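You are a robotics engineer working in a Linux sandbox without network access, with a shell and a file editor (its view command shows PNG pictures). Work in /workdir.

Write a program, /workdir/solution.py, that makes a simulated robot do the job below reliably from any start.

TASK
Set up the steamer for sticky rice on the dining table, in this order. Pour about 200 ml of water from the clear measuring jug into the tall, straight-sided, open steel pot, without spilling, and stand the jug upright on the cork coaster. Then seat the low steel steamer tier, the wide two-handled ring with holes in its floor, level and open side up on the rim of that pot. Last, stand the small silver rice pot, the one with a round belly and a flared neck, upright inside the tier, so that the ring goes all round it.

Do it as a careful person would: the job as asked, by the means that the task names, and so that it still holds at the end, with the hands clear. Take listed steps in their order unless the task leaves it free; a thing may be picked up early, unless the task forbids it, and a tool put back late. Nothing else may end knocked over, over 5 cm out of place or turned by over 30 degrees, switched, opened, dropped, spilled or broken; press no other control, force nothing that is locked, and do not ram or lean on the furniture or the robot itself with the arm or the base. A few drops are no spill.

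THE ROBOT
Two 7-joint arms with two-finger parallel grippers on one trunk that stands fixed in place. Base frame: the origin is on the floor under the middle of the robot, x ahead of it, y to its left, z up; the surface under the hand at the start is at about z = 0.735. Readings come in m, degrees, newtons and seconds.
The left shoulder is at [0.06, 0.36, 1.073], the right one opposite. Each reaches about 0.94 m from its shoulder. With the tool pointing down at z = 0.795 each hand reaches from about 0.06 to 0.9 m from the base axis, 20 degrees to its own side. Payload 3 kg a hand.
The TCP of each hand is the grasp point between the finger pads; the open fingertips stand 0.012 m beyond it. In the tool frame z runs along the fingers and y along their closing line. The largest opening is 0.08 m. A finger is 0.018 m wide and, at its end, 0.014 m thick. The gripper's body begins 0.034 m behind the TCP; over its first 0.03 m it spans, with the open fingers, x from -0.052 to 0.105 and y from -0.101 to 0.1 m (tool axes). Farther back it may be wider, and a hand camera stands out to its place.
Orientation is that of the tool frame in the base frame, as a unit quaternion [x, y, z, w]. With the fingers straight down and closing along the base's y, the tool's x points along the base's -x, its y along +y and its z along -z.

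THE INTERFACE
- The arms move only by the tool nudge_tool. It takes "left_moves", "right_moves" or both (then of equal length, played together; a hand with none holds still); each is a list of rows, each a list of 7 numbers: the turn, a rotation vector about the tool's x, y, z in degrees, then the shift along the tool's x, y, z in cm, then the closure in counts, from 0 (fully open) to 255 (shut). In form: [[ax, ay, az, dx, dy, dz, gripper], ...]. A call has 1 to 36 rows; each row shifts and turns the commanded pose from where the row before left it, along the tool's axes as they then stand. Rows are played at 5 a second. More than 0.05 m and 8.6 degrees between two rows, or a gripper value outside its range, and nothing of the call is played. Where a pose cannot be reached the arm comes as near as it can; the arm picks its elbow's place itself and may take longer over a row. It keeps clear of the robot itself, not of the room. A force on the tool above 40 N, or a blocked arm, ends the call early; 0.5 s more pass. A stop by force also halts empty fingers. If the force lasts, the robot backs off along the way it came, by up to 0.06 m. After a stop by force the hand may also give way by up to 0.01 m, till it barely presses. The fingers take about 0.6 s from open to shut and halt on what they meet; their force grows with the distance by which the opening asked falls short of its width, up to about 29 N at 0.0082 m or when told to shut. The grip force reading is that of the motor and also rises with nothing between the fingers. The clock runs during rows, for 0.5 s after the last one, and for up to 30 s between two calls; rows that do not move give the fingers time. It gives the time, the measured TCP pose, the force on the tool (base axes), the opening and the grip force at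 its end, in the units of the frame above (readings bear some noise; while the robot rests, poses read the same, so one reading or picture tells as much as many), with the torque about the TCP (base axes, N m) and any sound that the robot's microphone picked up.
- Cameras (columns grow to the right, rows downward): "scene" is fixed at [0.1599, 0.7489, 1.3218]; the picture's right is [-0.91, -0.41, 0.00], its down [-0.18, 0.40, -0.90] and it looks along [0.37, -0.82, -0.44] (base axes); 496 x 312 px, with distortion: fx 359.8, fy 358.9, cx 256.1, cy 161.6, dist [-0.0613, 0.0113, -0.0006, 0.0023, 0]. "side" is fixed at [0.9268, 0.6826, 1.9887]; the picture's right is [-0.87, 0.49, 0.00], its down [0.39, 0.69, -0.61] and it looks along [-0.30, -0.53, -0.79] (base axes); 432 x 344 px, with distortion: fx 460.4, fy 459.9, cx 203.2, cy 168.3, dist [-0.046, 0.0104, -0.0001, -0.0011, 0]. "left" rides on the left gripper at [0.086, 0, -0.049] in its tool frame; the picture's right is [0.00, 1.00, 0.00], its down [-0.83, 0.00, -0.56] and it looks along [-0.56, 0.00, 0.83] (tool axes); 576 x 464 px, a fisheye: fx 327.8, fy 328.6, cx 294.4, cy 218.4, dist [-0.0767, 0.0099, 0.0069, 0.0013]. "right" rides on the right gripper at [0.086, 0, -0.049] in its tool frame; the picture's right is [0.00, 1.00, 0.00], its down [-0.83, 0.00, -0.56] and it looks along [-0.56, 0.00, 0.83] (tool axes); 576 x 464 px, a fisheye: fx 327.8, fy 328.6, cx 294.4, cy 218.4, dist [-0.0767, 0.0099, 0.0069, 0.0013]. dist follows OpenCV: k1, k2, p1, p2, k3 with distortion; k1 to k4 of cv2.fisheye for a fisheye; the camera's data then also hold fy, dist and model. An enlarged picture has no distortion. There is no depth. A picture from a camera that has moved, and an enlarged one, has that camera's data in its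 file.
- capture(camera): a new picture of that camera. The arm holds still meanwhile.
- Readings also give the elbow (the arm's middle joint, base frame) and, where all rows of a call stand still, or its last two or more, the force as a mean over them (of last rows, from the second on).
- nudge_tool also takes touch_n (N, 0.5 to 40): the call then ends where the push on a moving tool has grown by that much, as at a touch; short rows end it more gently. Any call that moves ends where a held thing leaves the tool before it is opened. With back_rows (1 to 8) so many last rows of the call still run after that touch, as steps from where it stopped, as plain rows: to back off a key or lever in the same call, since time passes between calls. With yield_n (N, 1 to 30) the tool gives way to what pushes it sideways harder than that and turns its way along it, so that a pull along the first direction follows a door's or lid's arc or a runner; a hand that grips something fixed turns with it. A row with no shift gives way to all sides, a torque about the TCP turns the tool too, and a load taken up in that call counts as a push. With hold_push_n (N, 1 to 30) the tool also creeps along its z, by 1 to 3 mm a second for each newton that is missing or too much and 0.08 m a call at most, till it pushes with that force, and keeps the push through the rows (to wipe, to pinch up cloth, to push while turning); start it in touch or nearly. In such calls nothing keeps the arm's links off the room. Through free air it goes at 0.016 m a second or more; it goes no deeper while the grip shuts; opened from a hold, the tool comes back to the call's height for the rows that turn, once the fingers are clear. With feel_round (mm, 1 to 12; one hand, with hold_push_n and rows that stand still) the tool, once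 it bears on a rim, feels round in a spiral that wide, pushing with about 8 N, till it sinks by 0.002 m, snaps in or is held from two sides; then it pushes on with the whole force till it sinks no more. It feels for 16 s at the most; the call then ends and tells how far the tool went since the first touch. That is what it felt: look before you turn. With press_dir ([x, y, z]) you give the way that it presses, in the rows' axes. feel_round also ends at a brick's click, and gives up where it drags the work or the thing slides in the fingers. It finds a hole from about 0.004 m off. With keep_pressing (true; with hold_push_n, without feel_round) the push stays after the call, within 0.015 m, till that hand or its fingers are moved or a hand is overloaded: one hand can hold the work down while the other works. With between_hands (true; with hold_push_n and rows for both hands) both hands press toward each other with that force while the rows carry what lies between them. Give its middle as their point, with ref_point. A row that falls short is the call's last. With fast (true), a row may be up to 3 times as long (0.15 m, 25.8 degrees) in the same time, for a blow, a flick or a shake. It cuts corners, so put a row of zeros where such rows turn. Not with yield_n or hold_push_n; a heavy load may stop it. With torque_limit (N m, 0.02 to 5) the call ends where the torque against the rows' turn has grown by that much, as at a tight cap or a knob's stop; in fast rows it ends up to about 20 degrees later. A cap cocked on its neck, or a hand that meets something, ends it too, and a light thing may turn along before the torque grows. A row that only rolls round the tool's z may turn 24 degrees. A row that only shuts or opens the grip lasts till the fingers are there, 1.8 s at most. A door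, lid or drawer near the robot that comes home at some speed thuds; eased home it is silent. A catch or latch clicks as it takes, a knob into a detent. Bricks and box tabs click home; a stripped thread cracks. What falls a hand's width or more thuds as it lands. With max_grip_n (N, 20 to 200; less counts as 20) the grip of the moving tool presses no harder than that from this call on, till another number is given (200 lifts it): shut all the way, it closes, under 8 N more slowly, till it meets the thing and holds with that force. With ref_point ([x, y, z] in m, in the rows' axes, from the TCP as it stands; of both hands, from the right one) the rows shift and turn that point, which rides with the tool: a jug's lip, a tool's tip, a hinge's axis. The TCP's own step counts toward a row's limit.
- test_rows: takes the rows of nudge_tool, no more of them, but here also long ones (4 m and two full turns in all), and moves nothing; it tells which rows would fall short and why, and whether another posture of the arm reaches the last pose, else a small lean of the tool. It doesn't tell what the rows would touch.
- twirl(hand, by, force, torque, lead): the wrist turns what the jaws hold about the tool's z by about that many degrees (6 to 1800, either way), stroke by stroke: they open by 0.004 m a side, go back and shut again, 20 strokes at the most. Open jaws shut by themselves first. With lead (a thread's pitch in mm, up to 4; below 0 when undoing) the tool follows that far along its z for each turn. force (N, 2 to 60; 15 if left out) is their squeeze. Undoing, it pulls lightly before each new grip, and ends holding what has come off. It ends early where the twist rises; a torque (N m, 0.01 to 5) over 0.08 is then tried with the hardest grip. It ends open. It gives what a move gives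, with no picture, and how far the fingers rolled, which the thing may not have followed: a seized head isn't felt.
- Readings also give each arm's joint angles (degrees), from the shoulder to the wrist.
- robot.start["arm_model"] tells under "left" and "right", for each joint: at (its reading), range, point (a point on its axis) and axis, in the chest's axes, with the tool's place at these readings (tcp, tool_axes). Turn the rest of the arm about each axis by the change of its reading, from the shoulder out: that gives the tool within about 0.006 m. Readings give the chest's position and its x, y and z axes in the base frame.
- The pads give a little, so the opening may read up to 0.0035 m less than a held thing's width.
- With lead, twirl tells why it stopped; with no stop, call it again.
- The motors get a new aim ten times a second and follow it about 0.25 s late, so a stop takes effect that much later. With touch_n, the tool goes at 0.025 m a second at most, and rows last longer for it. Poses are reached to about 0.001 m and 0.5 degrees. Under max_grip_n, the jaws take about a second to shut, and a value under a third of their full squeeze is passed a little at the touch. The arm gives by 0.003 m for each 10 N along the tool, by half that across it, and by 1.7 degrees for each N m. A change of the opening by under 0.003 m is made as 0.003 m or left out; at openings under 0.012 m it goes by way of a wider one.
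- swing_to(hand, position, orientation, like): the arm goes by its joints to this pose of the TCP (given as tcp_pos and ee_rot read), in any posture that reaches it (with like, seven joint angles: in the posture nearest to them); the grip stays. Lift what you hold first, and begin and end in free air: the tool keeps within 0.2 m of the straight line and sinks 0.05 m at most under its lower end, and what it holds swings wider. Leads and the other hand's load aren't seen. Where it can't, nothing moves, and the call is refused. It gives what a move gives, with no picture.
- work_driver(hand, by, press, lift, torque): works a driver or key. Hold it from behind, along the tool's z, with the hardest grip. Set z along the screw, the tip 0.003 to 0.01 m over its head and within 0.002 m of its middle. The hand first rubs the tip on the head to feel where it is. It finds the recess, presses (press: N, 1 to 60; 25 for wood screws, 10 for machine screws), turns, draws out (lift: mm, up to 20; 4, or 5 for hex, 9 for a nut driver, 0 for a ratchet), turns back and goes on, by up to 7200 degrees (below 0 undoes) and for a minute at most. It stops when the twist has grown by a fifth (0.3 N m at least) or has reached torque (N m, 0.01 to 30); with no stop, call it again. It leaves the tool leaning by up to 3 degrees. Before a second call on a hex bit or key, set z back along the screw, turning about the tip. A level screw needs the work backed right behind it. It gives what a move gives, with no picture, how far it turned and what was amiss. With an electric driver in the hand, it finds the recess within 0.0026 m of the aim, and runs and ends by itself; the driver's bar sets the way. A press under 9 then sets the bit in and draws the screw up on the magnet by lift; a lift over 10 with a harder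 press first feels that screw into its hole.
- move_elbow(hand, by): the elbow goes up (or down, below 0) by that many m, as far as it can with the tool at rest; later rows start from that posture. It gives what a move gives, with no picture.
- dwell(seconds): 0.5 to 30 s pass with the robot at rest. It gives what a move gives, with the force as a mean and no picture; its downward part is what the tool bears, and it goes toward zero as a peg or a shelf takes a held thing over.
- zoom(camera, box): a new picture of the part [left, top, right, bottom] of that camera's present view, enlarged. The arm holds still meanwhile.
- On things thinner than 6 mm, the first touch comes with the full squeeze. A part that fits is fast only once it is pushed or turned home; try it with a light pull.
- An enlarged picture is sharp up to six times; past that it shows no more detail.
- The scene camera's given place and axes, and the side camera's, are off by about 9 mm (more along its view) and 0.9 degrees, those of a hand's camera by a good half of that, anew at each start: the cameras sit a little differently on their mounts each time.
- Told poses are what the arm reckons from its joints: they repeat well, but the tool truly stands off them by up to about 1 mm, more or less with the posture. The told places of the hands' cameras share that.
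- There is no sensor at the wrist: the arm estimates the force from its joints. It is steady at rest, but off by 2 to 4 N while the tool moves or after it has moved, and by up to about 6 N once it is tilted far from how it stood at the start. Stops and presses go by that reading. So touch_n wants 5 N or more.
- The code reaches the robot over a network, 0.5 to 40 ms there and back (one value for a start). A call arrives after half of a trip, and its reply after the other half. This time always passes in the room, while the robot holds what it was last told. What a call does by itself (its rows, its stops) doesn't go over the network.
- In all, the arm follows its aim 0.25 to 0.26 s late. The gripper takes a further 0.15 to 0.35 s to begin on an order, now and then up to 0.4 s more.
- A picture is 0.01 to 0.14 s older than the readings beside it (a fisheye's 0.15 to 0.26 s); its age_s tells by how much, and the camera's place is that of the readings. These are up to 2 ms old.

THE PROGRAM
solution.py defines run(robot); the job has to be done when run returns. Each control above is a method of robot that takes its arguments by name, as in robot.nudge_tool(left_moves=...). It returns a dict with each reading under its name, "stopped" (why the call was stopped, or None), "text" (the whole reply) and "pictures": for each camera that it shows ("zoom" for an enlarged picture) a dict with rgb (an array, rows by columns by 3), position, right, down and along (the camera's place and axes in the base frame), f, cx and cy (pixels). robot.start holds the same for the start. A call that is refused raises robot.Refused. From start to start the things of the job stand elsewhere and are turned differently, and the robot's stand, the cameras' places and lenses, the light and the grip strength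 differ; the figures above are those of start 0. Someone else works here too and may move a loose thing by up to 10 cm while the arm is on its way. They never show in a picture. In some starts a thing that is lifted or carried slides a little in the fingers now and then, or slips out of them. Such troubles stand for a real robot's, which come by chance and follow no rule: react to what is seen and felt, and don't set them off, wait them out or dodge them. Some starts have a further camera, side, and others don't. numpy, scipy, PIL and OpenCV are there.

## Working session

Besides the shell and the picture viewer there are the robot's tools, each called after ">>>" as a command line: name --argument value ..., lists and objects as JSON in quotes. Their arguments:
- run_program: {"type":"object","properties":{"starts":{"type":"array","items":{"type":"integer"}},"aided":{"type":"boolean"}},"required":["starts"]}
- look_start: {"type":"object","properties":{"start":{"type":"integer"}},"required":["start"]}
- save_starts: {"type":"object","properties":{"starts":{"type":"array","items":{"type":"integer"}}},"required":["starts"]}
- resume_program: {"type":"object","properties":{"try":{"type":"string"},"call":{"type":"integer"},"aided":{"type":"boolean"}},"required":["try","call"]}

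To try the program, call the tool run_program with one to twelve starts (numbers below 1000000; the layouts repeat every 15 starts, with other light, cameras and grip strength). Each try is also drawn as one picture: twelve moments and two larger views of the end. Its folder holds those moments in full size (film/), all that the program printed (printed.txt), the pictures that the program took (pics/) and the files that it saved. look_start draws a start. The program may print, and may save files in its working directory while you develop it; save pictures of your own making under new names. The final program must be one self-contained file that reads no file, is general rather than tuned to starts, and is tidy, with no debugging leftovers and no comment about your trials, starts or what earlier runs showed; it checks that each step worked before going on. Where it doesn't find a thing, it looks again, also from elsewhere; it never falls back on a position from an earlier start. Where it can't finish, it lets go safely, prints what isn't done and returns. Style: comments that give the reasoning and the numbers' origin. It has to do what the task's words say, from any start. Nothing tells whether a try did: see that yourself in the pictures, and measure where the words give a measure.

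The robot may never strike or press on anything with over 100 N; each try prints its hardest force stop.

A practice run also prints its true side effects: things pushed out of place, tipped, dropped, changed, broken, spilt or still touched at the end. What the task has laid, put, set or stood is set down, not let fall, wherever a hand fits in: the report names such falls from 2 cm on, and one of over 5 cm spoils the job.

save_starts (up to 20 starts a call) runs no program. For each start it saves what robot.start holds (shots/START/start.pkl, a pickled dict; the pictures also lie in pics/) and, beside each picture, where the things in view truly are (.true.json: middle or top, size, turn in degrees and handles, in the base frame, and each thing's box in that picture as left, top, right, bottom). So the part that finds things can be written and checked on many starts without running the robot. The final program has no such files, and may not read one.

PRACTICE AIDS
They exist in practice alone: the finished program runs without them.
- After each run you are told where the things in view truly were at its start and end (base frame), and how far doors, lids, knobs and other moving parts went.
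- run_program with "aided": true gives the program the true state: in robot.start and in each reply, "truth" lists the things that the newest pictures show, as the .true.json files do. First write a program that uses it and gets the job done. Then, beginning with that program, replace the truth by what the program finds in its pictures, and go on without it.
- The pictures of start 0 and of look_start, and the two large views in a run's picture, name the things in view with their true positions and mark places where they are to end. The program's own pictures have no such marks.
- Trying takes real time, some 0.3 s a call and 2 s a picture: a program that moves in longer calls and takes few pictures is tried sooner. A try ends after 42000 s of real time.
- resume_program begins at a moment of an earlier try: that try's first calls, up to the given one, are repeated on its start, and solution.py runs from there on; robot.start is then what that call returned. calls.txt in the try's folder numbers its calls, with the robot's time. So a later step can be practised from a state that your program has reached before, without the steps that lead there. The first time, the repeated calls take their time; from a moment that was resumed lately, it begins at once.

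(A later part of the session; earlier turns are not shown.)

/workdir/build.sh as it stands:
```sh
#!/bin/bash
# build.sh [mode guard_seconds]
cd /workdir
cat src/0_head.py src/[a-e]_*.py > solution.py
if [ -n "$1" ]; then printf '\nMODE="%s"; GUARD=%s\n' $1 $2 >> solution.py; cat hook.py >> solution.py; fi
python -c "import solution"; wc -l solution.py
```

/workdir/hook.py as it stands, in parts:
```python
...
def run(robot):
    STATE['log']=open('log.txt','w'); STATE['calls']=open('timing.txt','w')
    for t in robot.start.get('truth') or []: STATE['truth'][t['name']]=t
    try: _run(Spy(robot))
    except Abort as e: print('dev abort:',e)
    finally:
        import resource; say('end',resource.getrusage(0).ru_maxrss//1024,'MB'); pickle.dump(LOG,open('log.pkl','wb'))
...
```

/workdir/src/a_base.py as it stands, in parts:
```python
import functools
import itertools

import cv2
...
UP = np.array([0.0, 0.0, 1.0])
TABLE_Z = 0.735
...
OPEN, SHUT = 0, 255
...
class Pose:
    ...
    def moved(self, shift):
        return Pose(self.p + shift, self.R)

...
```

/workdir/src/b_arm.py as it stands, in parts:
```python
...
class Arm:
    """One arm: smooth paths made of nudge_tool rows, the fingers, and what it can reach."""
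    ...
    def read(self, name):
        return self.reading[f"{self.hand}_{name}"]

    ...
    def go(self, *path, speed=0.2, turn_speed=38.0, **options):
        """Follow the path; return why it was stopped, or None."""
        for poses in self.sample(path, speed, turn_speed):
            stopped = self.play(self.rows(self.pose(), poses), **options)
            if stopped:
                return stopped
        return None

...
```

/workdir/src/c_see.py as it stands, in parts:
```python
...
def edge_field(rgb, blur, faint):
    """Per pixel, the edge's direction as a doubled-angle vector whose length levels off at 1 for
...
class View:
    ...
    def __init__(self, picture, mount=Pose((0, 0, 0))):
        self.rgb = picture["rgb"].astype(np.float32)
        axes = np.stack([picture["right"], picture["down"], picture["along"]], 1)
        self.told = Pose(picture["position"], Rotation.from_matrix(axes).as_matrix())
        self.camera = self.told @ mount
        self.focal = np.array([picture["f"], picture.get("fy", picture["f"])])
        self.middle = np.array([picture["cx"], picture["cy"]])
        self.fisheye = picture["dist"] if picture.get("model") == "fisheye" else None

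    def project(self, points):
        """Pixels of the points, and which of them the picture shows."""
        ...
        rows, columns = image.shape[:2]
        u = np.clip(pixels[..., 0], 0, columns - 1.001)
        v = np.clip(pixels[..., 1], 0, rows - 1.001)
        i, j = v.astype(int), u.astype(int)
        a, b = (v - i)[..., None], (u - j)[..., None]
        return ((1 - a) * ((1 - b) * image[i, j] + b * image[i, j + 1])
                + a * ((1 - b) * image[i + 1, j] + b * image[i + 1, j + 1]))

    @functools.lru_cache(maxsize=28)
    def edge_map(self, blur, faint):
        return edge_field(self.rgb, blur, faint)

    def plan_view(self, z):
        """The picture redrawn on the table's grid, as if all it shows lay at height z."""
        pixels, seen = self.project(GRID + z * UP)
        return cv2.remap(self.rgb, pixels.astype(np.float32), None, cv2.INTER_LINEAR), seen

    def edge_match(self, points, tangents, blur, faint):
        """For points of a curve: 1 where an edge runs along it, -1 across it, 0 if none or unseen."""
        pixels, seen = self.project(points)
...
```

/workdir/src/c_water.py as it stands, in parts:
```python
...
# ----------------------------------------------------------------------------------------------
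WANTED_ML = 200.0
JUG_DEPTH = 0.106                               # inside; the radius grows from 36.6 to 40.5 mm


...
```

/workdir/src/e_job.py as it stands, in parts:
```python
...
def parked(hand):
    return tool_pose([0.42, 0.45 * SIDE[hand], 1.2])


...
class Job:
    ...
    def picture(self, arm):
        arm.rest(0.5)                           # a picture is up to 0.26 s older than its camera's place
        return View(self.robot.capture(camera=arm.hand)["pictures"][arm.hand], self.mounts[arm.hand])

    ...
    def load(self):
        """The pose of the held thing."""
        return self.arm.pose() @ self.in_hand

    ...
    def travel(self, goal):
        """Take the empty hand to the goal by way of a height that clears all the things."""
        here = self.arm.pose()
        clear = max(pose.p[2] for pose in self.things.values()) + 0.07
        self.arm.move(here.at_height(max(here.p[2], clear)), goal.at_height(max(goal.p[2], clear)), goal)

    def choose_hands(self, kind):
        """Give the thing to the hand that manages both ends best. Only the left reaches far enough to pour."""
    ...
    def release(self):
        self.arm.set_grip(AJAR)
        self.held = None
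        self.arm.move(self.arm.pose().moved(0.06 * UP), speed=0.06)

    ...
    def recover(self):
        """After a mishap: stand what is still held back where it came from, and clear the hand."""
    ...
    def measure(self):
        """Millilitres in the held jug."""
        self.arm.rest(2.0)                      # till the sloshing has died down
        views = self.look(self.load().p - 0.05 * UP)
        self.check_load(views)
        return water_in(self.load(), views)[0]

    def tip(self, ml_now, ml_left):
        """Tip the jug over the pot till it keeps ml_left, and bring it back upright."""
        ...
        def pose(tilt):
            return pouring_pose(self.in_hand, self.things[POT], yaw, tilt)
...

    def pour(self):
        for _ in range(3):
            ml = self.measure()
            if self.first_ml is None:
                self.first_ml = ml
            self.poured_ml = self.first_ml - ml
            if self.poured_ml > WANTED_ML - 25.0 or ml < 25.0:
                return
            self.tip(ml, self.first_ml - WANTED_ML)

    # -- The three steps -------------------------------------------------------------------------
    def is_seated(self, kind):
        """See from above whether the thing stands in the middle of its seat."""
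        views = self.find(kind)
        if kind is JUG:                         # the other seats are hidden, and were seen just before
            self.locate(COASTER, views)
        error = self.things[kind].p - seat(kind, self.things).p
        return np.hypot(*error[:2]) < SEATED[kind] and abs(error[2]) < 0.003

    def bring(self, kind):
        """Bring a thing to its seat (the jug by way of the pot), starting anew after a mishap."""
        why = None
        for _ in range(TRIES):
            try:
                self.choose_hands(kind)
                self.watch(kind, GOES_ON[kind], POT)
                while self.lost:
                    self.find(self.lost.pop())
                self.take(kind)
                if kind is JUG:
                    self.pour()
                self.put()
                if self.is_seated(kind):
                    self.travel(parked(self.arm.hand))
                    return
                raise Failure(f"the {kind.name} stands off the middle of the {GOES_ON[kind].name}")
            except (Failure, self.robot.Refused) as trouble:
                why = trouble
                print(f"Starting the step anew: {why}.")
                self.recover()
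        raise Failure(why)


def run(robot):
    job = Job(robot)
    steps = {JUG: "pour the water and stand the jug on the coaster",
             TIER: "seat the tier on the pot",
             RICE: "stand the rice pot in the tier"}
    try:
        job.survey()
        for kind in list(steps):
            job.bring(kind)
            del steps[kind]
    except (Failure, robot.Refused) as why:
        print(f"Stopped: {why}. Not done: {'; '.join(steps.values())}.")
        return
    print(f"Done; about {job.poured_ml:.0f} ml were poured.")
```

```bash
cd /workdir && cp -r src src_bak_014 && cat > src/0_head.py <<'EOF'
"""Set up the steamer for sticky rice: pour 200 ml of water from the jug into the pot, stand the jug
on the coaster, seat the tier on the pot and stand the rice pot in the tier.

The hands' cameras are first calibrated on the checked tablecloth. The things are then found by laying
their known outlines over the edges in the pictures. Each is pinched by its wall, looked at again just
before the fingers shut and just before it is set down, and seen on its seat before the next step
begins; after a mishap the step starts anew. The water is dosed by the jug's tilt, which follows from
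the level seen in it, and the level is read again afterwards.
"""
EOF
python - <<'EOF'
import re
def sub(f,a,b):
    s=open(f).read(); assert s.count(a)==1,(f,a,s.count(a)); open(f,'w').write(s.replace(a,b))
sub('src/a_base.py','import functools\n','')
sub('src/c_see.py','''    @functools.lru_cache(maxsize=28)
    def edge_map(self, blur, faint):
        return edge_field(self.rgb, blur, faint)
''','''    def edge_map(self, blur, faint):
        if (blur, faint) not in self.edges:     # a fit asks for the same one many times over
            self.edges = {(blur, faint): edge_field(self.rgb, blur, faint)}
        return self.edges[blur, faint]
''')
sub('src/c_see.py','''        self.fisheye = picture["dist"] if picture.get("model") == "fisheye" else None
''','''        self.fisheye = picture["dist"] if picture.get("model") == "fisheye" else None
        self.edges = {}
''')
sub('src/e_job.py','''                if self.is_seated(kind):
                    self.travel(parked(self.arm.hand))
                    return
''','''                if self.is_seated(kind):
                    return
''')
EOF
cat dev.py; sed -n 1,40p runs/011_start1/log.txt | cut -c1-220 | tail -22; cat runs/011_start1/log.txt | sed -n 40,60p | cut -c1-260
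```

```text
import pickle,glob,time,sys
exec(''.join(open(f).read() for f in sorted(glob.glob('/workdir/src/[abc]_*.py'))))
NAMES={JUG:'measuring jug',POT:'steamer pot',TIER:'steamer tier',RICE:'sticky rice pot',COASTER:'cork coaster'}
def world(th):
    return {k:standing(k,np.array(th[n]['centre'])-(0.022*heading(th[n]['yaw']) if k is JUG else 0),th[n]['yaw']) for k,n in NAMES.items()}
def datasets():
    for f in sorted(glob.glob('/workdir/runs/00[89]_*/data.pkl')):
        yield f.split('/')[-2],pickle.load(open(f,'rb'))
np.set_printoptions(precision=1,suppress=True,linewidth=200)
[108 #60 r258]   stand coaster L16 0.3962 0.1139 0.741 d2.1 a0.66 [0.59, 0.73] err [ 1.2 -0.1  0. ] yaw +0 tilt 0/0.0
[114 #64 r279]   held jug L17 a0.48 [0.62, 0.41] axis [-0.1  2.2] r 41.1 depth 11.8 x 2.6 open 0.0051 err [0.  1.7 0.6] yaw -2 tilt 1/0.7
[114 #64 r279]   stand coaster L18 0.3951 0.1144 0.741 d1.2 a0.36 [0.32, 0.4] err [0.1 0.4 0. ] yaw +0 tilt 0/0.0
[116 #65 r284] set_down  left 
[118 #66 r290] STOP stopped in row 7 (left hand): the force on the tool changed by as much as was asked; the commanded pose now lies on the row's line, as far along as the tool got {'left_wrist_force': [0.5, 0.4, -3.8], 
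[118 #66 r290] release left z 0.8517
[122 #68 r297] is_seated jug left 
[127 #72 r308]   stand jug L19 0.3948 0.1157 0.851 d1.0 a0.51 [0.59, 0.45] err [-0.3  3.8  0. ] yaw -2 tilt 0/0.0
[127 #73 r310]   handles jug 66 err [-0.3  3.8 -0. ] yaw -2 tilt 0/0.0
[136 #77 r325] take tier right 
[142 #82 r338]   stand tier L21 0.5166 -0.2408 0.813 d0.7 a0.68 [0.63, 0.72] err [ 0.6  0.2 -0. ] yaw +0 tilt 0/0.0
[142 #83 r339]   handles tier 8 err [ 0.6  0.2 -0. ] yaw +0 tilt 0/0.0
[151 #88 r356]   stand tier L23 0.5163 -0.2417 0.813 d1.0 a0.63 [0.56, 0.66] err [ 0.3 -0.7 -0. ] yaw +0 tilt 0/0.0
[155 #92 r365]   stand tier L24 0.5167 -0.2418 0.813 d0.4 a0.44 [0.2, 0.52] err [ 0.7 -0.8 -0. ] yaw +0 tilt 0/0.0
[161 #95 r381] STOP stopped in row 9 (right hand): the held thing left the tool; the commanded pose is now the measured one {'left_wrist_force': [1.2, -1.2, 1.3], 'left_opening': 0.0421, 'right_wrist_force': [0.7, -1.0, 
[161 #95 r381] FAIL in take the right arm did not get there (stopped in row 9 (right hand): the held thing left the tool; the commanded pose is now the measured one)
[161 #95 r381] recover right 
[161 #95 r381] release right z 0.9398
[177 #105 r435]   stand pot L25 0.7406 0.1298 0.925 d0.8 a0.66 [0.68, 0.64] err [ 0.6 -0.2  0. ] yaw +2 tilt 0/0.0
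[177 #106 r436]   handles pot 88 err [ 0.6 -0.2  0. ] yaw -2 tilt 0/0.0
[177 #106 r436] take tier right 
[182 #111 r457]   stand tier L27 0.5202 -0.2352 0.813 d7.5 a0.14 [0.17, 0.11] err [ 11.2 -29.2  -0. ] yaw -87 tilt 0/0.0
[182 #111 r457]   stand tier L27 0.5202 -0.2352 0.813 d7.5 a0.14 [0.17, 0.11] err [ 11.2 -29.2  -0. ] yaw -87 tilt 0/0.0
[182 #111 r457]   stand tier L28 0.5098 -0.2056 0.813 d1.7 a0.63 [0.56, 0.69] err [ 0.8  0.4 -0. ] yaw +85 tilt 0/0.0
[182 #112 r459]   handles tier 94 err [ 0.8  0.4 -0. ] yaw -1 tilt 0/0.0
[190 #117 r487]   stand tier L30 0.5101 -0.2065 0.813 d0.9 a0.58 [0.24, 0.7] err [ 1.1 -0.5 -0. ] yaw -1 tilt 0/0.0
[194 #121 r504]   stand tier L31 0.5102 -0.2060 0.813 d0.5 a0.44 [0.13, 0.55] err [ 1.2 -0.  -0. ] yaw -1 tilt 0/0.0
[203 #127 r530]   held tier L32 a0.56 [0.16, 0.7] axis [0.1 1.6] r 112.7 depth 19.5 x 18.2 open 0.0027 err [ 1.4 -1.6 -0. ] yaw -1 tilt 1/0.6
[203 #127 r530] put right 
[210 #131 r552]   held tier L33 a0.47 [0.27, 0.54] axis [-0.1  1.6] r 111.4 depth 19.8 x 16.8 open 0.0027 err [-0.5 -0.3  0. ] yaw +0 tilt 0/0.4
[210 #131 r552]   stand pot L34 0.7407 0.1295 0.925 d0.2 a0.38 [0.38] err [ 0.7 -0.5  0. ] yaw -2 tilt 0/0.0
[213 #135 r562]   held tier L35 a0.46 [0.26, 0.52] axis [-0.2  1.5] r 111.1 depth 19.8 x 16.5 open 0.0027 err [-0.4  0.6  0.5] yaw +0 tilt 0/0.2
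[213 #135 r562]   stand pot L36 0.7407 0.1297 0.925 d0.2 a0.33 [0.33] err [ 0.7 -0.3  0. ] yaw -2 tilt 0/0.0
[214 #136 r567] set_down  right 
[217 #137 r574] STOP stopped in row 10 (right hand): the force on the tool changed by as much as was asked; the commanded pose now lies on the row's line, as far along as the tool got {'left_wrist_force': [1.4, -1.3, -0.9], 'left_opening': 0.0421, 'right_wrist
[217 #137 r574] release right z 1.0036
[221 #139 r581] is_seated tier right 
[226 #143 r590]   stand tier L37 0.7421 0.1291 1.003 d2.2 a0.72 [0.69, 0.76] err [ 1.1 -0.9  0. ] yaw +1 tilt 0/0.0
[226 #144 r592]   handles tier 86 err [ 1.1 -0.9  0. ] yaw +2 tilt 0/0.0
[234 #148 r606] take rice pot left 
[240 #153 r618]   stand rice pot L39 0.5041 0.2845 0.878 d0.6 a0.63 [0.56, 0.7] err [0.1 0.5 0.5] yaw +0 tilt 0/0.0
[248 #158 r633]   stand rice pot L40 0.5033 0.2838 0.878 d1.0 a0.47 [0.36, 0.59] err [-0.7 -0.2  0.5] yaw +0 tilt 0/0.0
[253 #162 r642]   stand rice pot L41 0.5034 0.2837 0.878 d0.1 a0.36 [0.36, 0.37] err [-0.6 -0.3  0.5] yaw +0 tilt 0/0.0
```

```bash
cd /workdir && grep -h water runs/01[0-3]*/log.txt | cut -c1-120; python - <<'EOF'
def sub(f,a,b):
    s=open(f).read(); assert s.count(a)==1,(f,a,s.count(a)); open(f,'w').write(s.replace(a,b))
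f='src/e_job.py'
sub(f,'''        self.travel(parked(self.arm.hand))

    # -- Pouring''','''        self.travel(parked(self.arm.hand))

    def give_up(self):
        """Let go safely: where the thing came from or, failing that, on whatever lies under it."""
        with contextlib.suppress(Failure, self.robot.Refused):
            self.recover()
        with contextlib.suppress(Failure, self.robot.Refused):
            if self.held:
                way_down = self.load().p[2] - self.held.height - TABLE_Z + 0.005
                self.arm.go(self.arm.pose().moved(-way_down * UP), speed=0.025, touch_n=8)
                self.release()

    # -- Pouring''')
sub(f,'''    def pour(self):
        for _ in range(3):
            ml = self.measure()
            if self.first_ml is None:
                self.first_ml = ml
            self.poured_ml = self.first_ml - ml
            if self.poured_ml > WANTED_ML - 25.0 or ml < 25.0:
                return
            self.tip(ml, self.first_ml - WANTED_ML)
''','''    def pour(self):
        """Pour, read the level again, and top up (twice at most) if too little has gone in."""
        for tips in range(4):
            ml = self.measure()
            if self.first_ml is None:
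                self.first_ml = ml
            self.poured_ml = self.first_ml - ml
            if self.poured_ml > WANTED_ML - MARGIN_ML or ml < MARGIN_ML or tips == 3:
                return
            self.tip(ml, self.first_ml - WANTED_ML)
''')
sub(f,'''            try:
                self.choose_hands(kind)
''','''            try:
                if why:
                    print(f"Starting the step anew: {why}.")
                    self.recover()
                self.choose_hands(kind)
''')
sub(f,'''                why = trouble
                print(f"Starting the step anew: {why}.")
                self.recover()
''','''                why = trouble
''')
sub(f,'''        print(f"Stopped: {why}. Not done: {'; '.join(steps.values())}.")
        return
    print(f"Done; about {job.poured_ml:.0f} ml were poured.")''','''        if job.arm:
            job.give_up()
        print(f"Stopped: {why}. Not done: {'; '.join(steps.values())}.")
        return
    job.arm.go(parked(job.arm.hand))
    verdict = "Done" if abs(job.poured_ml - WANTED_ML) <= MARGIN_ML else "Done but for the amount"
    print(f"{verdict}: about {job.poured_ml:.0f} of the jug's {job.first_ml:.0f} ml were poured.")
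''')
sub('src/c_water.py','WANTED_ML = 200.0\n','WANTED_ML = 200.0\nMARGIN_ML = 25.0                                # a millimetre of level is 5 ml, and two are read\n')
sub('src/a_base.py','import itertools\n','import contextlib\nimport itertools\n')
EOF
tail -30 src/e_job.py
```

```text
[104 #56]   water L16 248 ml a0.39 ['248 0.41', '249 0.37']
[136 #72]   water L19 32 ml a0.54 ['47 0.54', '31 0.62']
[104 #56 r242]   water L14 263 ml a0.40 ['248 0.37', '264 0.48']
[110 #56 r262]   water L15 269 ml a0.33 ['270 0.41', '267 0.27']
[266 #153 r631]   water L41 266 ml a0.31 ['264 0.39', '266 0.23']
[105 #56 r257]   water L14 268 ml a0.51 ['267 0.48', '268 0.53']
[106 #56 r254]   water L15 291 ml a0.41 ['297 0.39', '281 0.47']
[178 #102 r455]   water L28 301 ml a0.45 ['303 0.47', '288 0.50']
[106 #56 r244]   water L14 286 ml a0.39 ['286 0.38', '285 0.41']
[106 #56 r244]   water L14 285 ml a0.47 ['285 0.42', '285 0.53']
[105 #56 r244]   water L14 262 ml a0.39 ['255 0.38', '272 0.53']
[182 #103 r457]   water L27 264 ml a0.44 ['263 0.41', '269 0.51']
[102 #55 r228]   water L14 276 ml a0.38 ['286 0.39', '278 0.45']
[100 #55 r212]   water L14 252 ml a0.43 ['252 0.45', '260 0.43']
[99 #55 r216]   water L14 256 ml a0.40 ['255 0.38', '257 0.44']
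[100 #55 r224]   water L14 268 ml a0.49 ['269 0.51', '267 0.47']
[97 #55 r217]   water L14 301 ml a0.41 ['301 0.39', '303 0.43']
[102 #55 r276]   water L15 250 ml a0.40 ['267 0.40', '254 0.48']
[107 #55 r241]   water L16 229 ml a0.36 ['229 0.51', '227 0.21']
[100 #55 r251]   water L14 285 ml a0.44 ['288 0.47', '278 0.50']
                if kind is JUG:
                    self.pour()
                self.put()
                if self.is_seated(kind):
                    return
                raise Failure(f"the {kind.name} stands off the middle of the {GOES_ON[kind].name}")
            except (Failure, self.robot.Refused) as trouble:
                why = trouble
        raise Failure(why)


def run(robot):
    job = Job(robot)
    steps = {JUG: "pour the water and stand the jug on the coaster",
             TIER: "seat the tier on the pot",
             RICE: "stand the rice pot in the tier"}
    try:
        job.survey()
        for kind in list(steps):
            job.bring(kind)
            del steps[kind]
    except (Failure, robot.Refused) as why:
        if job.arm:
            job.give_up()
        print(f"Stopped: {why}. Not done: {'; '.join(steps.values())}.")
        return
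    job.arm.go(parked(job.arm.hand))
    verdict = "Done" if abs(job.poured_ml - WANTED_ML) <= MARGIN_ML else "Done but for the amount"
    print(f"{verdict}: about {job.poured_ml:.0f} of the jug's {job.first_ml:.0f} ml were poured.")
```

```bash
cd /workdir && sed -i "s|STATE\['log'\]=open('log.txt','w'); STATE\['calls'\]=open('timing.txt','w')|STATE['log']=open('log.txt','w'); STATE['calls']=open('timing.txt','w'); say('begin',_time.strftime('%H:%M:%S'))|" hook.py && ./build.sh dry 2700
```

```text
1148 solution.py
```

>>> run_program --starts '[30,31,32,33,34,35,36,37,38,39,40,41]' --aided true

```text
start 30: the program ran to its end; ended at 238 s after 154 calls; force stops 0; side effects: none; picture: runs/014_start30/film.png
truly, at the start (base frame, m): measuring jug middle [0.5, 0.04, 0.79], turned 90.0 degrees; steamer pot middle [0.74, 0.13, 0.83], turned 90.0 degrees; cork coaster middle [0.46, 0.14, 0.738], turned 90.0 degrees; steamer tier middle [0.522, -0.221, 0.774], turned -22.0 degrees; sticky rice pot middle [0.521, 0.311, 0.806], turned -76.0 degrees
truly, at the end (base frame, m): measuring jug middle [0.475, 0.152, 0.796], turned 35.0 degrees; steamer pot middle [0.74, 0.13, 0.83], turned 90.0 degrees; cork coaster middle [0.46, 0.14, 0.738], turned 90.0 degrees; steamer tier middle [0.741, 0.13, 0.964], turned -31.0 degrees; sticky rice pot middle [0.741, 0.133, 1.001], turned -86.0 degrees
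Done but for the amount: about 0 of the jug's 253 ml were poured.

start 31: the program ran to its end; ended at 233 s after 152 calls; force stops 0; side effects: none; picture: runs/014_start31/film.png
truly, at the start (base frame, m): measuring jug middle [0.527, 0.082, 0.79], turned 95.0 degrees; steamer pot middle [0.74, 0.13, 0.83], turned 90.0 degrees; cork coaster middle [0.395, 0.114, 0.738], turned -3.0 degrees; steamer tier middle [0.516, -0.241, 0.774], turned 8.0 degrees; sticky rice pot middle [0.504, 0.284, 0.806], turned -112.0 degrees
truly, at the end (base frame, m): measuring jug middle [0.403, 0.133, 0.796], turned 70.0 degrees; steamer pot middle [0.74, 0.13, 0.83], turned 90.0 degrees; cork coaster middle [0.395, 0.114, 0.738], turned -3.0 degrees; steamer tier middle [0.739, 0.131, 0.964], turned 35.0 degrees; sticky rice pot middle [0.742, 0.136, 1.001], turned -112.0 degrees
Done but for the amount: about 0 of the jug's 252 ml were poured.

start 32: the program ran to its end; ended at 298 s after 200 calls; force stops 0; side effects: none; picture: runs/014_start32/film.png
truly, at the start (base frame, m): measuring jug middle [0.5, 0.09, 0.79], turned 90.0 degrees; steamer pot middle [0.717, 0.199, 0.83], turned -95.0 degrees; cork coaster middle [0.46, 0.19, 0.738], turned 90.0 degrees; steamer tier middle [0.427, -0.199, 0.774], turned 73.0 degrees; sticky rice pot middle [0.489, 0.333, 0.806], turned 177.0 degrees
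truly, at the end (base frame, m): measuring jug middle [0.461, 0.171, 0.796], turned -91.0 degrees; steamer pot middle [0.717, 0.199, 0.83], turned -95.0 degrees; cork coaster middle [0.46, 0.19, 0.738], turned 90.0 degrees; steamer tier middle [0.714, 0.201, 0.964], turned 135.0 degrees; sticky rice pot middle [0.708, 0.206, 1.001], turned 177.0 degrees
Starting the step anew: the right arm did not get there (stopped in row 6 (right hand): the held thing left the tool; the commanded pose is now the measured one).
Starting the step anew: the right arm did not get there (stopped in row 4 (right hand): the held thing left the tool; the commanded pose is now the measured one).
Done but for the amount: about 0 of the jug's 246 ml were poured.

start 33: the program ran to its end; ended at 320 s after 209 calls; force stops 0; side effects: rice pot tipped; rice pot was dropped, not set down; picture: runs/014_start33/film.png
truly, at the start (base frame, m): measuring jug middle [0.454, -0.035, 0.79], turned -15.0 degrees; steamer pot middle [0.74, 0.08, 0.83], turned 90.0 degrees; cork coaster middle [0.46, 0.09, 0.738], turned 90.0 degrees; steamer tier middle [0.56, -0.27, 0.774], turned 90.0 degrees; sticky rice pot middle [0.479, 0.227, 0.806], turned 100.0 degrees
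truly, at the end (base frame, m): measuring jug middle [0.461, 0.071, 0.796], turned -91.0 degrees; steamer pot middle [0.74, 0.08, 0.83], turned 90.0 degrees; cork coaster middle [0.46, 0.09, 0.738], turned 90.0 degrees; steamer tier middle [0.738, 0.08, 0.964], turned 86.0 degrees; sticky rice pot middle [0.467, -0.103, 0.063], turned -22.0 degrees
Starting the step anew: the left arm did not get there (stopped in row 6 (left hand): the held thing left the tool; the commanded pose is now the measured one).
Starting the step anew: the rice pot is not to be seen standing upright.
Starting the step anew: the rice pot is not to be seen standing upright.
Starting the step anew: the rice pot is not to be seen standing upright.
Stopped: the rice pot is not to be seen standing upright. Not done: stand the rice pot in the tier.

start 34: the program ran to its end; ended at 262 s after 170 calls; force stops 0; side effects: none; picture: runs/014_start34/film.png
truly, at the start (base frame, m): measuring jug middle [0.5, -0.01, 0.79], turned 90.0 degrees; steamer pot middle [0.74, 0.08, 0.83], turned 90.0 degrees; cork coaster middle [0.46, 0.09, 0.738], turned 90.0 degrees; steamer tier middle [0.572, -0.235, 0.774], turned 176.0 degrees; sticky rice pot middle [0.54, 0.21, 0.806], turned 90.0 degrees
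truly, at the end (base frame, m): measuring jug middle [0.449, 0.072, 0.796], turned -124.0 degrees; steamer pot middle [0.74, 0.08, 0.83], turned 90.0 degrees; cork coaster middle [0.46, 0.09, 0.738], turned 90.0 degrees; steamer tier middle [0.738, 0.081, 0.964], turned 171.0 degrees; sticky rice pot middle [0.742, 0.08, 1.001], turned 77.0 degrees
Starting the step anew: the tier has been moved.
Done but for the amount: about 0 of the jug's 288 ml were poured.

start 35: the program ran to its end; ended at 237 s after 157 calls; force stops 0; side effects: none; picture: runs/014_start35/film.png
truly, at the start (base frame, m): measuring jug middle [0.418, -0.07, 0.79], turned -134.0 degrees; steamer pot middle [0.74, 0.08, 0.83], turned 90.0 degrees; cork coaster middle [0.46, 0.09, 0.738], turned 90.0 degrees; steamer tier middle [0.431, -0.404, 0.774], turned 99.0 degrees; sticky rice pot middle [0.509, 0.247, 0.806], turned 108.0 degrees
truly, at the end (base frame, m): measuring jug middle [0.44, 0.082, 0.796], turned -152.0 degrees; steamer pot middle [0.74, 0.08, 0.83], turned 90.0 degrees; cork coaster middle [0.46, 0.09, 0.738], turned 90.0 degrees; steamer tier middle [0.741, 0.078, 0.964], turned -163.0 degrees; sticky rice pot middle [0.742, 0.083, 1.001], turned 125.0 degrees
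Done but for the amount: about 0 of the jug's 292 ml were poured.

start 36: the program ran to its end; ended at 295 s after 179 calls; force stops 0; side effects: rice pot tipped; rice pot was dropped, not set down; picture: runs/014_start36/film.png
truly, at the start (base frame, m): measuring jug middle [0.449, -0.047, 0.79], turned 143.0 degrees; steamer pot middle [0.74, 0.08, 0.83], turned 90.0 degrees; cork coaster middle [0.46, 0.09, 0.738], turned 90.0 degrees; steamer tier middle [0.441, -0.335, 0.774], turned -107.0 degrees; sticky rice pot middle [0.599, 0.339, 0.806], turned 68.0 degrees
truly, at the end (base frame, m): measuring jug middle [0.442, 0.098, 0.796], turned 153.0 degrees; steamer pot middle [0.74, 0.08, 0.83], turned 90.0 degrees; cork coaster middle [0.46, 0.09, 0.738], turned 90.0 degrees; steamer tier middle [0.741, 0.077, 0.964], turned -63.0 degrees; sticky rice pot middle [0.447, 0.653, 0.063], turned -129.0 degrees; plastic box lid middle [0.725, -0.675, 0.988], turned 130.0 degrees
Starting the step anew: the left arm did not get there (stopped in row 7 (left hand): the held thing left the tool; the commanded pose is now the measured one).
Starting the step anew: there is no room or reach to take the rice pot.
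Starting the step anew: the right arm did not get there (out of reach).
Starting the step anew: the right arm did not get there (out of reach).
Stopped: the right arm did not get there (out of reach). Not done: stand the rice pot in the tier.

start 37: the program ran to its end; ended at 244 s after 160 calls; force stops 0; side effects: none; picture: runs/014_start37/film.png
truly, at the start (base frame, m): measuring jug middle [0.55, -0.01, 0.79], turned 90.0 degrees; steamer pot middle [0.79, 0.08, 0.83], turned 90.0 degrees; cork coaster middle [0.51, 0.09, 0.738], turned 90.0 degrees; steamer tier middle [0.454, -0.379, 0.774], turned 86.0 degrees; sticky rice pot middle [0.541, 0.228, 0.806], turned -14.0 degrees
truly, at the end (base frame, m): measuring jug middle [0.528, 0.087, 0.796], turned -8.0 degrees; steamer pot middle [0.79, 0.08, 0.83], turned 90.0 degrees; cork coaster middle [0.51, 0.09, 0.738], turned 90.0 degrees; steamer tier middle [0.79, 0.079, 0.964], turned 86.0 degrees; sticky rice pot middle [0.79, 0.082, 1.001], turned -21.0 degrees
Done but for the amount: about 0 of the jug's 274 ml were poured.

start 38: the program ran to its end; ended at 239 s after 154 calls; force stops 0; side effects: none; picture: runs/014_start38/film.png
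truly, at the start (base frame, m): measuring jug middle [0.5, 0.04, 0.79], turned 90.0 degrees; steamer pot middle [0.74, 0.13, 0.83], turned 90.0 degrees; cork coaster middle [0.483, 0.173, 0.738], turned 180.0 degrees; steamer tier middle [0.56, -0.22, 0.774], turned 90.0 degrees; sticky rice pot middle [0.521, 0.319, 0.806], turned -71.0 degrees
truly, at the end (base frame, m): measuring jug middle [0.504, 0.17, 0.796], turned -12.0 degrees; steamer pot middle [0.74, 0.13, 0.83], turned 90.0 degrees; cork coaster middle [0.483, 0.173, 0.738], turned 180.0 degrees; steamer tier middle [0.742, 0.129, 0.964], turned 88.0 degrees; sticky rice pot middle [0.745, 0.135, 1.001], turned -64.0 degrees
Done but for the amount: about 0 of the jug's 256 ml were poured.

start 39: the program ran to its end; ended at 245 s after 161 calls; force stops 0; side effects: none; picture: runs/014_start39/film.png
truly, at the start (base frame, m): measuring jug middle [0.55, 0.04, 0.79], turned 90.0 degrees; steamer pot middle [0.79, 0.13, 0.83], turned 90.0 degrees; cork coaster middle [0.51, 0.14, 0.738], turned 90.0 degrees; steamer tier middle [0.605, -0.203, 0.774], turned -164.0 degrees; sticky rice pot middle [0.53, 0.275, 0.806], turned 94.0 degrees
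truly, at the end (base frame, m): measuring jug middle [0.528, 0.146, 0.796], turned 10.0 degrees; steamer pot middle [0.79, 0.13, 0.83], turned 90.0 degrees; cork coaster middle [0.51, 0.14, 0.738], turned 90.0 degrees; steamer tier middle [0.79, 0.131, 0.964], turned -170.0 degrees; sticky rice pot middle [0.794, 0.133, 1.001], turned 88.0 degrees
Done but for the amount: about 0 of the jug's 280 ml were poured.

start 40: the program ran to its end; ended at 258 s after 170 calls; force stops 0; side effects: none; picture: runs/014_start40/film.png
truly, at the start (base frame, m): measuring jug middle [0.521, 0.075, 0.79], turned -68.0 degrees; steamer pot middle [0.74, 0.13, 0.83], turned 90.0 degrees; cork coaster middle [0.392, -0.012, 0.738], turned -98.0 degrees; steamer tier middle [0.426, -0.234, 0.774], turned -3.0 degrees; sticky rice pot middle [0.535, 0.291, 0.806], turned 7.0 degrees; plastic box lid middle [0.725, -0.625, 0.988], turned 130.0 degrees
truly, at the end (base frame, m): measuring jug middle [0.405, -0.026, 0.796], turned -45.0 degrees; steamer pot middle [0.74, 0.13, 0.83], turned 90.0 degrees; cork coaster middle [0.392, -0.012, 0.738], turned -98.0 degrees; steamer tier middle [0.739, 0.131, 0.964], turned 35.0 degrees; sticky rice pot middle [0.739, 0.132, 1.001], turned 8.0 degrees
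Starting the step anew: the tier has been moved.
Done but for the amount: about 0 of the jug's 289 ml were poured.

start 41: the program ran to its end; ended at 233 s after 154 calls; force stops 0; side effects: none; picture: runs/014_start41/film.png
truly, at the start (base frame, m): measuring jug middle [0.55, 0.04, 0.79], turned 90.0 degrees; steamer pot middle [0.79, 0.13, 0.83], turned 90.0 degrees; cork coaster middle [0.51, 0.14, 0.738], turned 90.0 degrees; steamer tier middle [0.527, -0.206, 0.774], turned 162.0 degrees; sticky rice pot middle [0.684, 0.385, 0.806], turned 167.0 degrees
truly, at the end (base frame, m): measuring jug middle [0.519, 0.157, 0.796], turned 59.0 degrees; steamer pot middle [0.79, 0.13, 0.83], turned 90.0 degrees; cork coaster middle [0.51, 0.14, 0.738], turned 90.0 degrees; steamer tier middle [0.791, 0.129, 0.964], turned 171.0 degrees; sticky rice pot middle [0.791, 0.125, 1.001], turned 169.0 degrees
Done but for the amount: about 0 of the jug's 280 ml were poured.
```

```bash
cd /workdir; for s in 32 33 36; do echo == $s; grep -n -B9 -A4 "left the tool; the commanded pose is now the measured one {" runs/014_start$s/log.txt | cut -c1-420; done; head -qn1 runs/014_start*/log.txt; tail -qn1 runs/014_start*/log.txt
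```

```text
== 32
26-[126 #70 r292] is_seated jug left 
27-[132 #74 r303]   stand jug L19 0.4609 0.1909 0.851 d1.9 a0.51 [0.63, 0.43] err [ 3.1 -1.9  0. ] yaw +10 tilt 0/0.0
28-[132 #75 r304]   handles jug -90 err [-0.1 -2.1 -0. ] yaw +1 tilt 0/0.0
29-[132 #75 r304]   stand coaster L21 0.4594 0.1920 0.741 d1.3 a0.34 [0.36, 0.32] err [-0.6  2.   0. ] yaw +0 tilt 0/0.0
30-[138 #78 r315] take tier right 
31-[142 #82 r323]   stand tier L22 0.4276 -0.2004 0.813 d2.2 a0.63 [0.54, 0.7] err [ 0.6 -1.4 -0. ] yaw -1 tilt 0/0.0
32-[142 #83 r324]   handles tier 72 err [ 0.6 -1.4 -0. ] yaw -1 tilt 0/0.0
33-[148 #88 r333]   stand tier L24 0.4262 -0.1985 0.813 d2.3 a0.46 [0.58, 0.42] err [-0.8  0.5 -0. ] yaw -1 tilt 0/0.0
34-[152 #92 r341]   stand tier L25 0.4279 -0.2009 0.813 d2.8 a0.45 [0.06, 0.59] err [ 0.9 -1.9 -0. ] yaw -1 tilt 0/0.0
35:[157 #95 r350] STOP stopped in row 6 (right hand): the held thing left the tool; the commanded pose is now the measured one {'left_wrist_force': [-3.2, 1.8, 0.7], 'left_opening': 0.0422, 'right_wrist_force': [0.3, -1.9, -0.5], 'right_opening': 0.0}
36-[157 #95 r350] FAIL in take the right arm did not get there (stopped in row 6 (right hand): the held thing left the tool; the commanded pose is now the measured one)
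37-[157 #95 r350] recover right 
38-[157 #95 r350] release right z 0.8899
39-[167 #101 r364] take tier right 
40-[171 #105 r371]   stand tier L26 0.4236 -0.1929 0.813 d9.0 a0.65 [0.59, 0.71] err [ 0.6 -0.9 -0. ] yaw -3 tilt 0/0.0
41-[171 #106 r373]   handles tier 74 err [ 0.6 -0.9 -0. ] yaw -1 tilt 0/0.0
42-[176 #111 r381]   stand tier L28 0.4223 -0.1913 0.813 d2.0 a0.46 [0.58, 0.42] err [-0.7  0.7 -0. ] yaw -1 tilt 0/0.0
43-[180 #115 r389]   stand tier L29 0.4243 -0.1934 0.813 d2.9 a0.46 [0.07, 0.6] err [ 1.3 -1.4 -0. ] yaw -1 tilt 0/0.0
44:[186 #118 r399] STOP stopped in row 4 (right hand): the held thing left the tool; the commanded pose is now the measured one {'left_wrist_force': [-2.6, 0.5, 0.0], 'left_opening': 0.0422, 'right_wrist_force': [-1.0, -0.6, 0.2], 'right_opening': 0.0}
45-[186 #118 r399] FAIL in take the right arm did not get there (stopped in row 4 (right hand): the held thing left the tool; the commanded pose is now the measured one)
46-[186 #118 r399] recover right 
47-[186 #118 r399] release right z 0.8712
48-[196 #124 r413] take tier right 
== 33
46-[171 #108 r405] STOP stopped in row 10 (right hand): the force on the tool changed by as much as was asked; the commanded pose now lies on the row's line, as far along as the tool got {'left_wrist_force': [-1.2, -0.4, -0.2], 'left_opening': 0.0421, 'right_wrist_force': [-0.7, 0.4, -0.6], 'right_opening': 0.0052}
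47-[171 #108 r405] release right z 1.0023
48-[175 #110 r410] is_seated tier right 
49-[179 #114 r417]   stand tier L35 0.7373 0.0807 1.003 d0.9 a0.65 [0.69, 0.61] err [-0.7  0.7  0. ] yaw +1 tilt 0/0.0
50-[179 #115 r419]   handles tier 86 err [-0.7  0.7  0. ] yaw +0 tilt 0/0.0
51-[183 #118 r424] take rice pot left 
52-[188 #122 r432]   stand rice pot L37 0.4768 0.2275 0.878 d0.9 a0.62 [0.57, 0.66] err [-2.2  0.5  0.5] yaw +0 tilt 0/0.0
53-[195 #127 r442]   stand rice pot L38 0.4784 0.2262 0.878 d2.0 a0.43 [0.38, 0.48] err [-0.6 -0.8  0.5] yaw +0 tilt 0/0.0
54-[199 #131 r451]   stand rice pot L39 0.4762 0.2273 0.878 d2.5 a0.39 [0.25, 0.44] err [-2.8  0.3  0.5] yaw +0 tilt 0/0.0
55:[204 #134 r463] STOP stopped in row 6 (left hand): the held thing left the tool; the commanded pose is now the measured one {'left_wrist_force': [-2.1, 1.2, -1.1], 'left_opening': 0.0, 'right_wrist_force': [0.4, -0.8, 1.7], 'right_opening': 0.0421}
56-[204 #134 r463] FAIL in take the left arm did not get there (stopped in row 6 (left hand): the held thing left the tool; the commanded pose is now the measured one)
57-[204 #134 r463] recover left 
58-[204 #134 r463] release left z 0.9667
59-[215 #140 r501] take rice pot left 
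== 36
46-[177 #108 r369] STOP stopped in row 8 (right hand): the force on the tool changed by as much as was asked; the commanded pose now lies on the row's line, as far along as the tool got {'left_wrist_force': [0.7, 0.5, -0.4], 'left_opening': 0.0425, 'right_wrist_force': [-0.3, -0.3, -1.0], 'right_opening': 0.0029}
47-[177 #108 r369] release right z 1.0050
48-[181 #110 r373] is_seated tier right 
49-[184 #114 r380]   stand tier L35 0.7408 0.0749 1.003 d3.5 a0.48 [0.6, 0.36] err [-0.2 -2.1  0. ] yaw -2 tilt 0/0.0
50-[184 #115 r381]   handles tier 116 err [-0.2 -2.1  0. ] yaw -1 tilt 0/0.0
51-[189 #118 r388] take rice pot left 
52-[194 #122 r397]   stand rice pot L37 0.5993 0.3379 0.878 d3.0 a0.57 [0.49, 0.65] err [ 0.3 -1.1  0.5] yaw +0 tilt 0/0.0
53-[200 #127 r407]   stand rice pot L38 0.5993 0.3373 0.878 d0.6 a0.43 [0.31, 0.54] err [ 0.3 -1.7  0.5] yaw +0 tilt 0/0.0
54-[205 #131 r414]   stand rice pot L39 0.5978 0.3393 0.878 d2.5 a0.30 [0.22, 0.34] err [-1.2  0.3  0.5] yaw +0 tilt 0/0.0
55:[210 #134 r424] STOP stopped in row 7 (left hand): the held thing left the tool; the commanded pose is now the measured one {'left_wrist_force': [0.0, -2.1, -0.9], 'left_opening': 0.0, 'right_wrist_force': [-0.2, -1.5, -1.8], 'right_opening': 0.0418}
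56-[210 #134 r424] FAIL in take the left arm did not get there (stopped in row 7 (left hand): the held thing left the tool; the commanded pose is now the measured one)
57-[210 #134 r424] recover left 
58-[210 #134 r424] release left z 0.9738
59-[221 #140 r458] take rice pot left 
[0 #0 r0] begin 21:22:59
[0 #0 r0] begin 21:23:53
[0 #0 r0] begin 21:23:24
[0 #0 r0] begin 21:23:54
[0 #0 r0] begin 21:22:59
[0 #0 r0] begin 21:23:54
[0 #0 r0] begin 21:23:53
[0 #0 r0] begin 21:22:59
[0 #0 r0] begin 21:23:25
[0 #0 r0] begin 21:22:59
[0 #0 r0] begin 21:23:25
[0 #0 r0] begin 21:23:26
[238 #154 r483] end 253 MB
[233 #152 r489] end 247 MB
[298 #200 r619] end 249 MB
[320 #209 r871] end 267 MB
[262 #170 r575] end 249 MB
[237 #157 r503] end 249 MB
[295 #179 r717] end 248 MB
[244 #160 r518] end 248 MB
[239 #154 r525] end 251 MB
[245 #161 r506] end 251 MB
[258 #170 r590] end 249 MB
[233 #154 r498] end 250 MB
```

View /workdir/runs/014_start33/film.png

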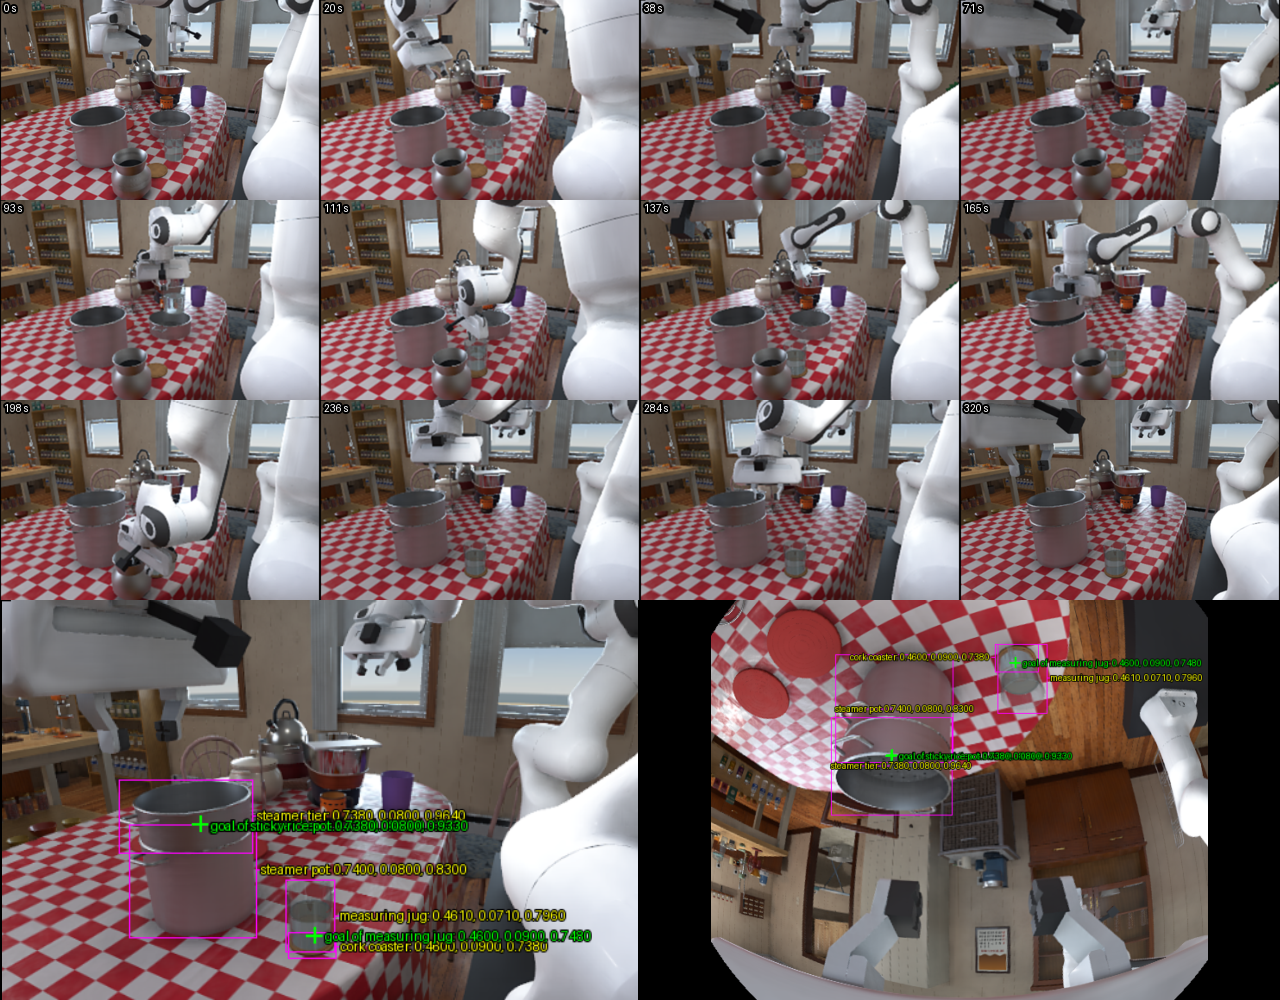

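```bash
cd /workdir && sed -n 125,140p runs/014_start33/calls.txt; cat ex7.py | head -40; cat mont.py; cat > ex8.py <<'EOF'

import time
def run(robot):
    a=Arm(robot,'left'); a.grip=SHUT
    def show(tag,r): print(tag,'t',r['t'],'z',r['left_tcp_pos'][2],'open',r['left_opening'],'gf',r['left_gripper_force'],'F',r['left_wrist_force'],'T',r['left_ft_torque'],r['stopped'],[r[k] for k in r if 'sound' in k],[(t['centre'],t.get('tilt')) for t in r.get('truth') or [] if 'rice' in t['name']])
    show('start',robot.start)
    show('cap',robot.capture(camera='right'))
    a.go(a.pose().moved(0.28*UP),speed=0.08); show('lift',a.reading); print(a.reading['text'])
    for k in range(14):
        show(k,robot.capture(camera='scene')); time.sleep(0.12)
EOF
cat src/a_base.py src/b_arm.py ex8.py > solution.py
```

```text
125 194.6 s dwell
126 194.6 s capture
127 194.6 s zoom
128 197.9 s nudge_tool
129 198.9 s dwell
130 198.9 s capture
131 198.9 s zoom
132 200.6 s nudge_tool
133 202.6 s nudge_tool
134 204.1 s nudge_tool
135 205.8 s nudge_tool
136 208.2 s nudge_tool
137 212.7 s nudge_tool
138 214.1 s nudge_tool
139 215.2 s dwell
140 215.2 s capture
import pickle
def run(robot):
    arms={h:Arm(robot,h) for h in HANDS}
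    th={t['name']:t for t in robot.start['truth']}
    names={JUG:'measuring jug',POT:'steamer pot',TIER:'steamer tier',RICE:'sticky rice pot',COASTER:'cork coaster'}
    W={}
    for k,n in names.items():
        t=th[n]; c=np.array(t['centre'])-(0.022*heading(t['yaw']) if k is JUG else 0)
        W[k]=standing(k,c,t['yaw'])
    D={'truth':th,'start':{h:robot.start['pictures'][h] for h in HANDS}}
    def shot(a,tag,zoom=None):
        a.rest(0.5)
        c=robot.capture(camera=a.hand)['pictures'][a.hand]; c['tcp']=(a.pose().p,a.pose().R); D.setdefault(tag,{})[a.hand]=c
        if zoom is not None:
            P,rad=zoom; u,v=project0(c,P)[0]; half=c['f']*rad/np.linalg.norm(P-c['position'])
            D.setdefault(tag+'_zoom',{})[a.hand]=robot.zoom(camera=a.hand,box=[int(max(0,u-half)),int(max(0,v-half)),int(u+half),int(v+half)])['pictures']['zoom']
    for h,a in arms.items():
        a.move(tool_pose([0.42,0.45*SIDE[h],1.2],0))
    for h,a in arms.items():
        s=SIDE[h]
        a.move(tool_pose([0.62,0.15*s,1.17],-90*s)); shot(a,'C')
        a.move(tool_pose([0.58,0.12*s,1.17],40*s)); shot(a,'D')
        a.move(camera_pose([0.5,0.17*s,1.22],0,0)); shot(a,'B',(W[JUG].p-0.04*UP,0.11))
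        a.move(tool_pose([0.42,0.45*SIDE[h],1.2],0))
    rng=np.random.default_rng(int(1e4*robot.start['left_tcp_pos'][0]))
    for k,h in ((JUG,'left'),(RICE,'left'),(TIER,'right')):
        a=arms[h]
        while True:
            g=pinch(k,W[k],rng.uniform(0,360),rng.choice([-1,1]))
            if a.twist(g)<110 and a.spare_reach(g.moved(0.16*UP))>0.02 and clearance(g.apply(HAND_POINTS),{q:v for q,v in W.items() if q is not k})>0.015: break
        if k is JUG:
            a.move(camera_pose(W[k].p+0.26*UP,0,0)); shot(a,'jugtop',(W[JUG].p,0.1))
        if k is TIER: arms['left'].move(tool_pose([0.42,0.45,1.2],0))
        a.move(g.at_height(1.05)); a.move(g.moved(0.15*UP)); shot(a,k.name+'_hover')
        a.move(g.moved(0.05*UP)); shot(a,k.name+'_near')
        a.move(g.at_height(1.05))
    pickle.dump(D,open('data.pkl','wb'))
import sys,cv2,numpy as np
def mont(files,out,cols,scale=1):
    ims=[cv2.imread(f) for f in files]
    ims=[cv2.resize(i,None,fx=scale,fy=scale,interpolation=cv2.INTER_CUBIC if scale>1 else cv2.INTER_AREA) for i in ims if i is not None]
    h=max(i.shape[0] for i in ims);w=max(i.shape[1] for i in ims)
    rows=(len(ims)+cols-1)//cols
    M=np.zeros((rows*h,cols*w,3),np.uint8)
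    for k,i in enumerate(ims):
        M[k//cols*h:k//cols*h+i.shape[0],k%cols*w:k%cols*w+i.shape[1]]=i
    cv2.imwrite(out,M)
if __name__=='__main__':
    mont(sys.argv[4:],sys.argv[1],int(sys.argv[2]),float(sys.argv[3]))
```

>>> resume_program --try "014_start33" --call 133 --aided true

```text
start 33: the program crashed; ended at 203 s after 1 calls; force stops 0; side effects: rice pot is still touched; picture: runs/015_start33/film.png
truly, at the start (base frame, m): measuring jug middle [0.454, -0.035, 0.79], turned -15.0 degrees; steamer pot middle [0.74, 0.08, 0.83], turned 90.0 degrees; cork coaster middle [0.46, 0.09, 0.738], turned 90.0 degrees; steamer tier middle [0.56, -0.27, 0.774], turned 90.0 degrees; sticky rice pot middle [0.479, 0.227, 0.806], turned 100.0 degrees
truly, at the end (base frame, m): measuring jug middle [0.461, 0.071, 0.796], turned -91.0 degrees; steamer pot middle [0.74, 0.08, 0.83], turned 90.0 degrees; cork coaster middle [0.46, 0.09, 0.738], turned 90.0 degrees; steamer tier middle [0.738, 0.08, 0.964], turned 86.0 degrees; sticky rice pot middle [0.474, 0.227, 0.825], turned 99.0 degrees
start t 202.6 z 0.8814 open 0.0058 gf 22.2 F [-0.7, 0.2, -3.1] T [-0.11, -0.08, -0.09] None [] [([0.474, 0.227, 0.825], 2)]
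Traceback (most recent call last):
  File "solution.py", line 290, in run
    show('cap',robot.capture(camera='right'))
    ~~~~^^^^^^^^^^^^^^^^^^^^^^^^^^^^^^^^^^^^^
  File "solution.py", line 288, in show
    def show(tag,r): print(tag,'t',r['t'],'z',r['left_tcp_pos'][2],'open',r['left_opening'],'gf',r['left_gripper_force'],'F',r['left_wrist_force'],'T',r['left_ft_torque'],r['stopped'],[r[k] for k in r if 'sound' in k],[(t['centre'],t.get('tilt')) for t in r.get('truth') or [] if 'rice' in t['name']])
                                   ~^^^^^
KeyError: 't'
```

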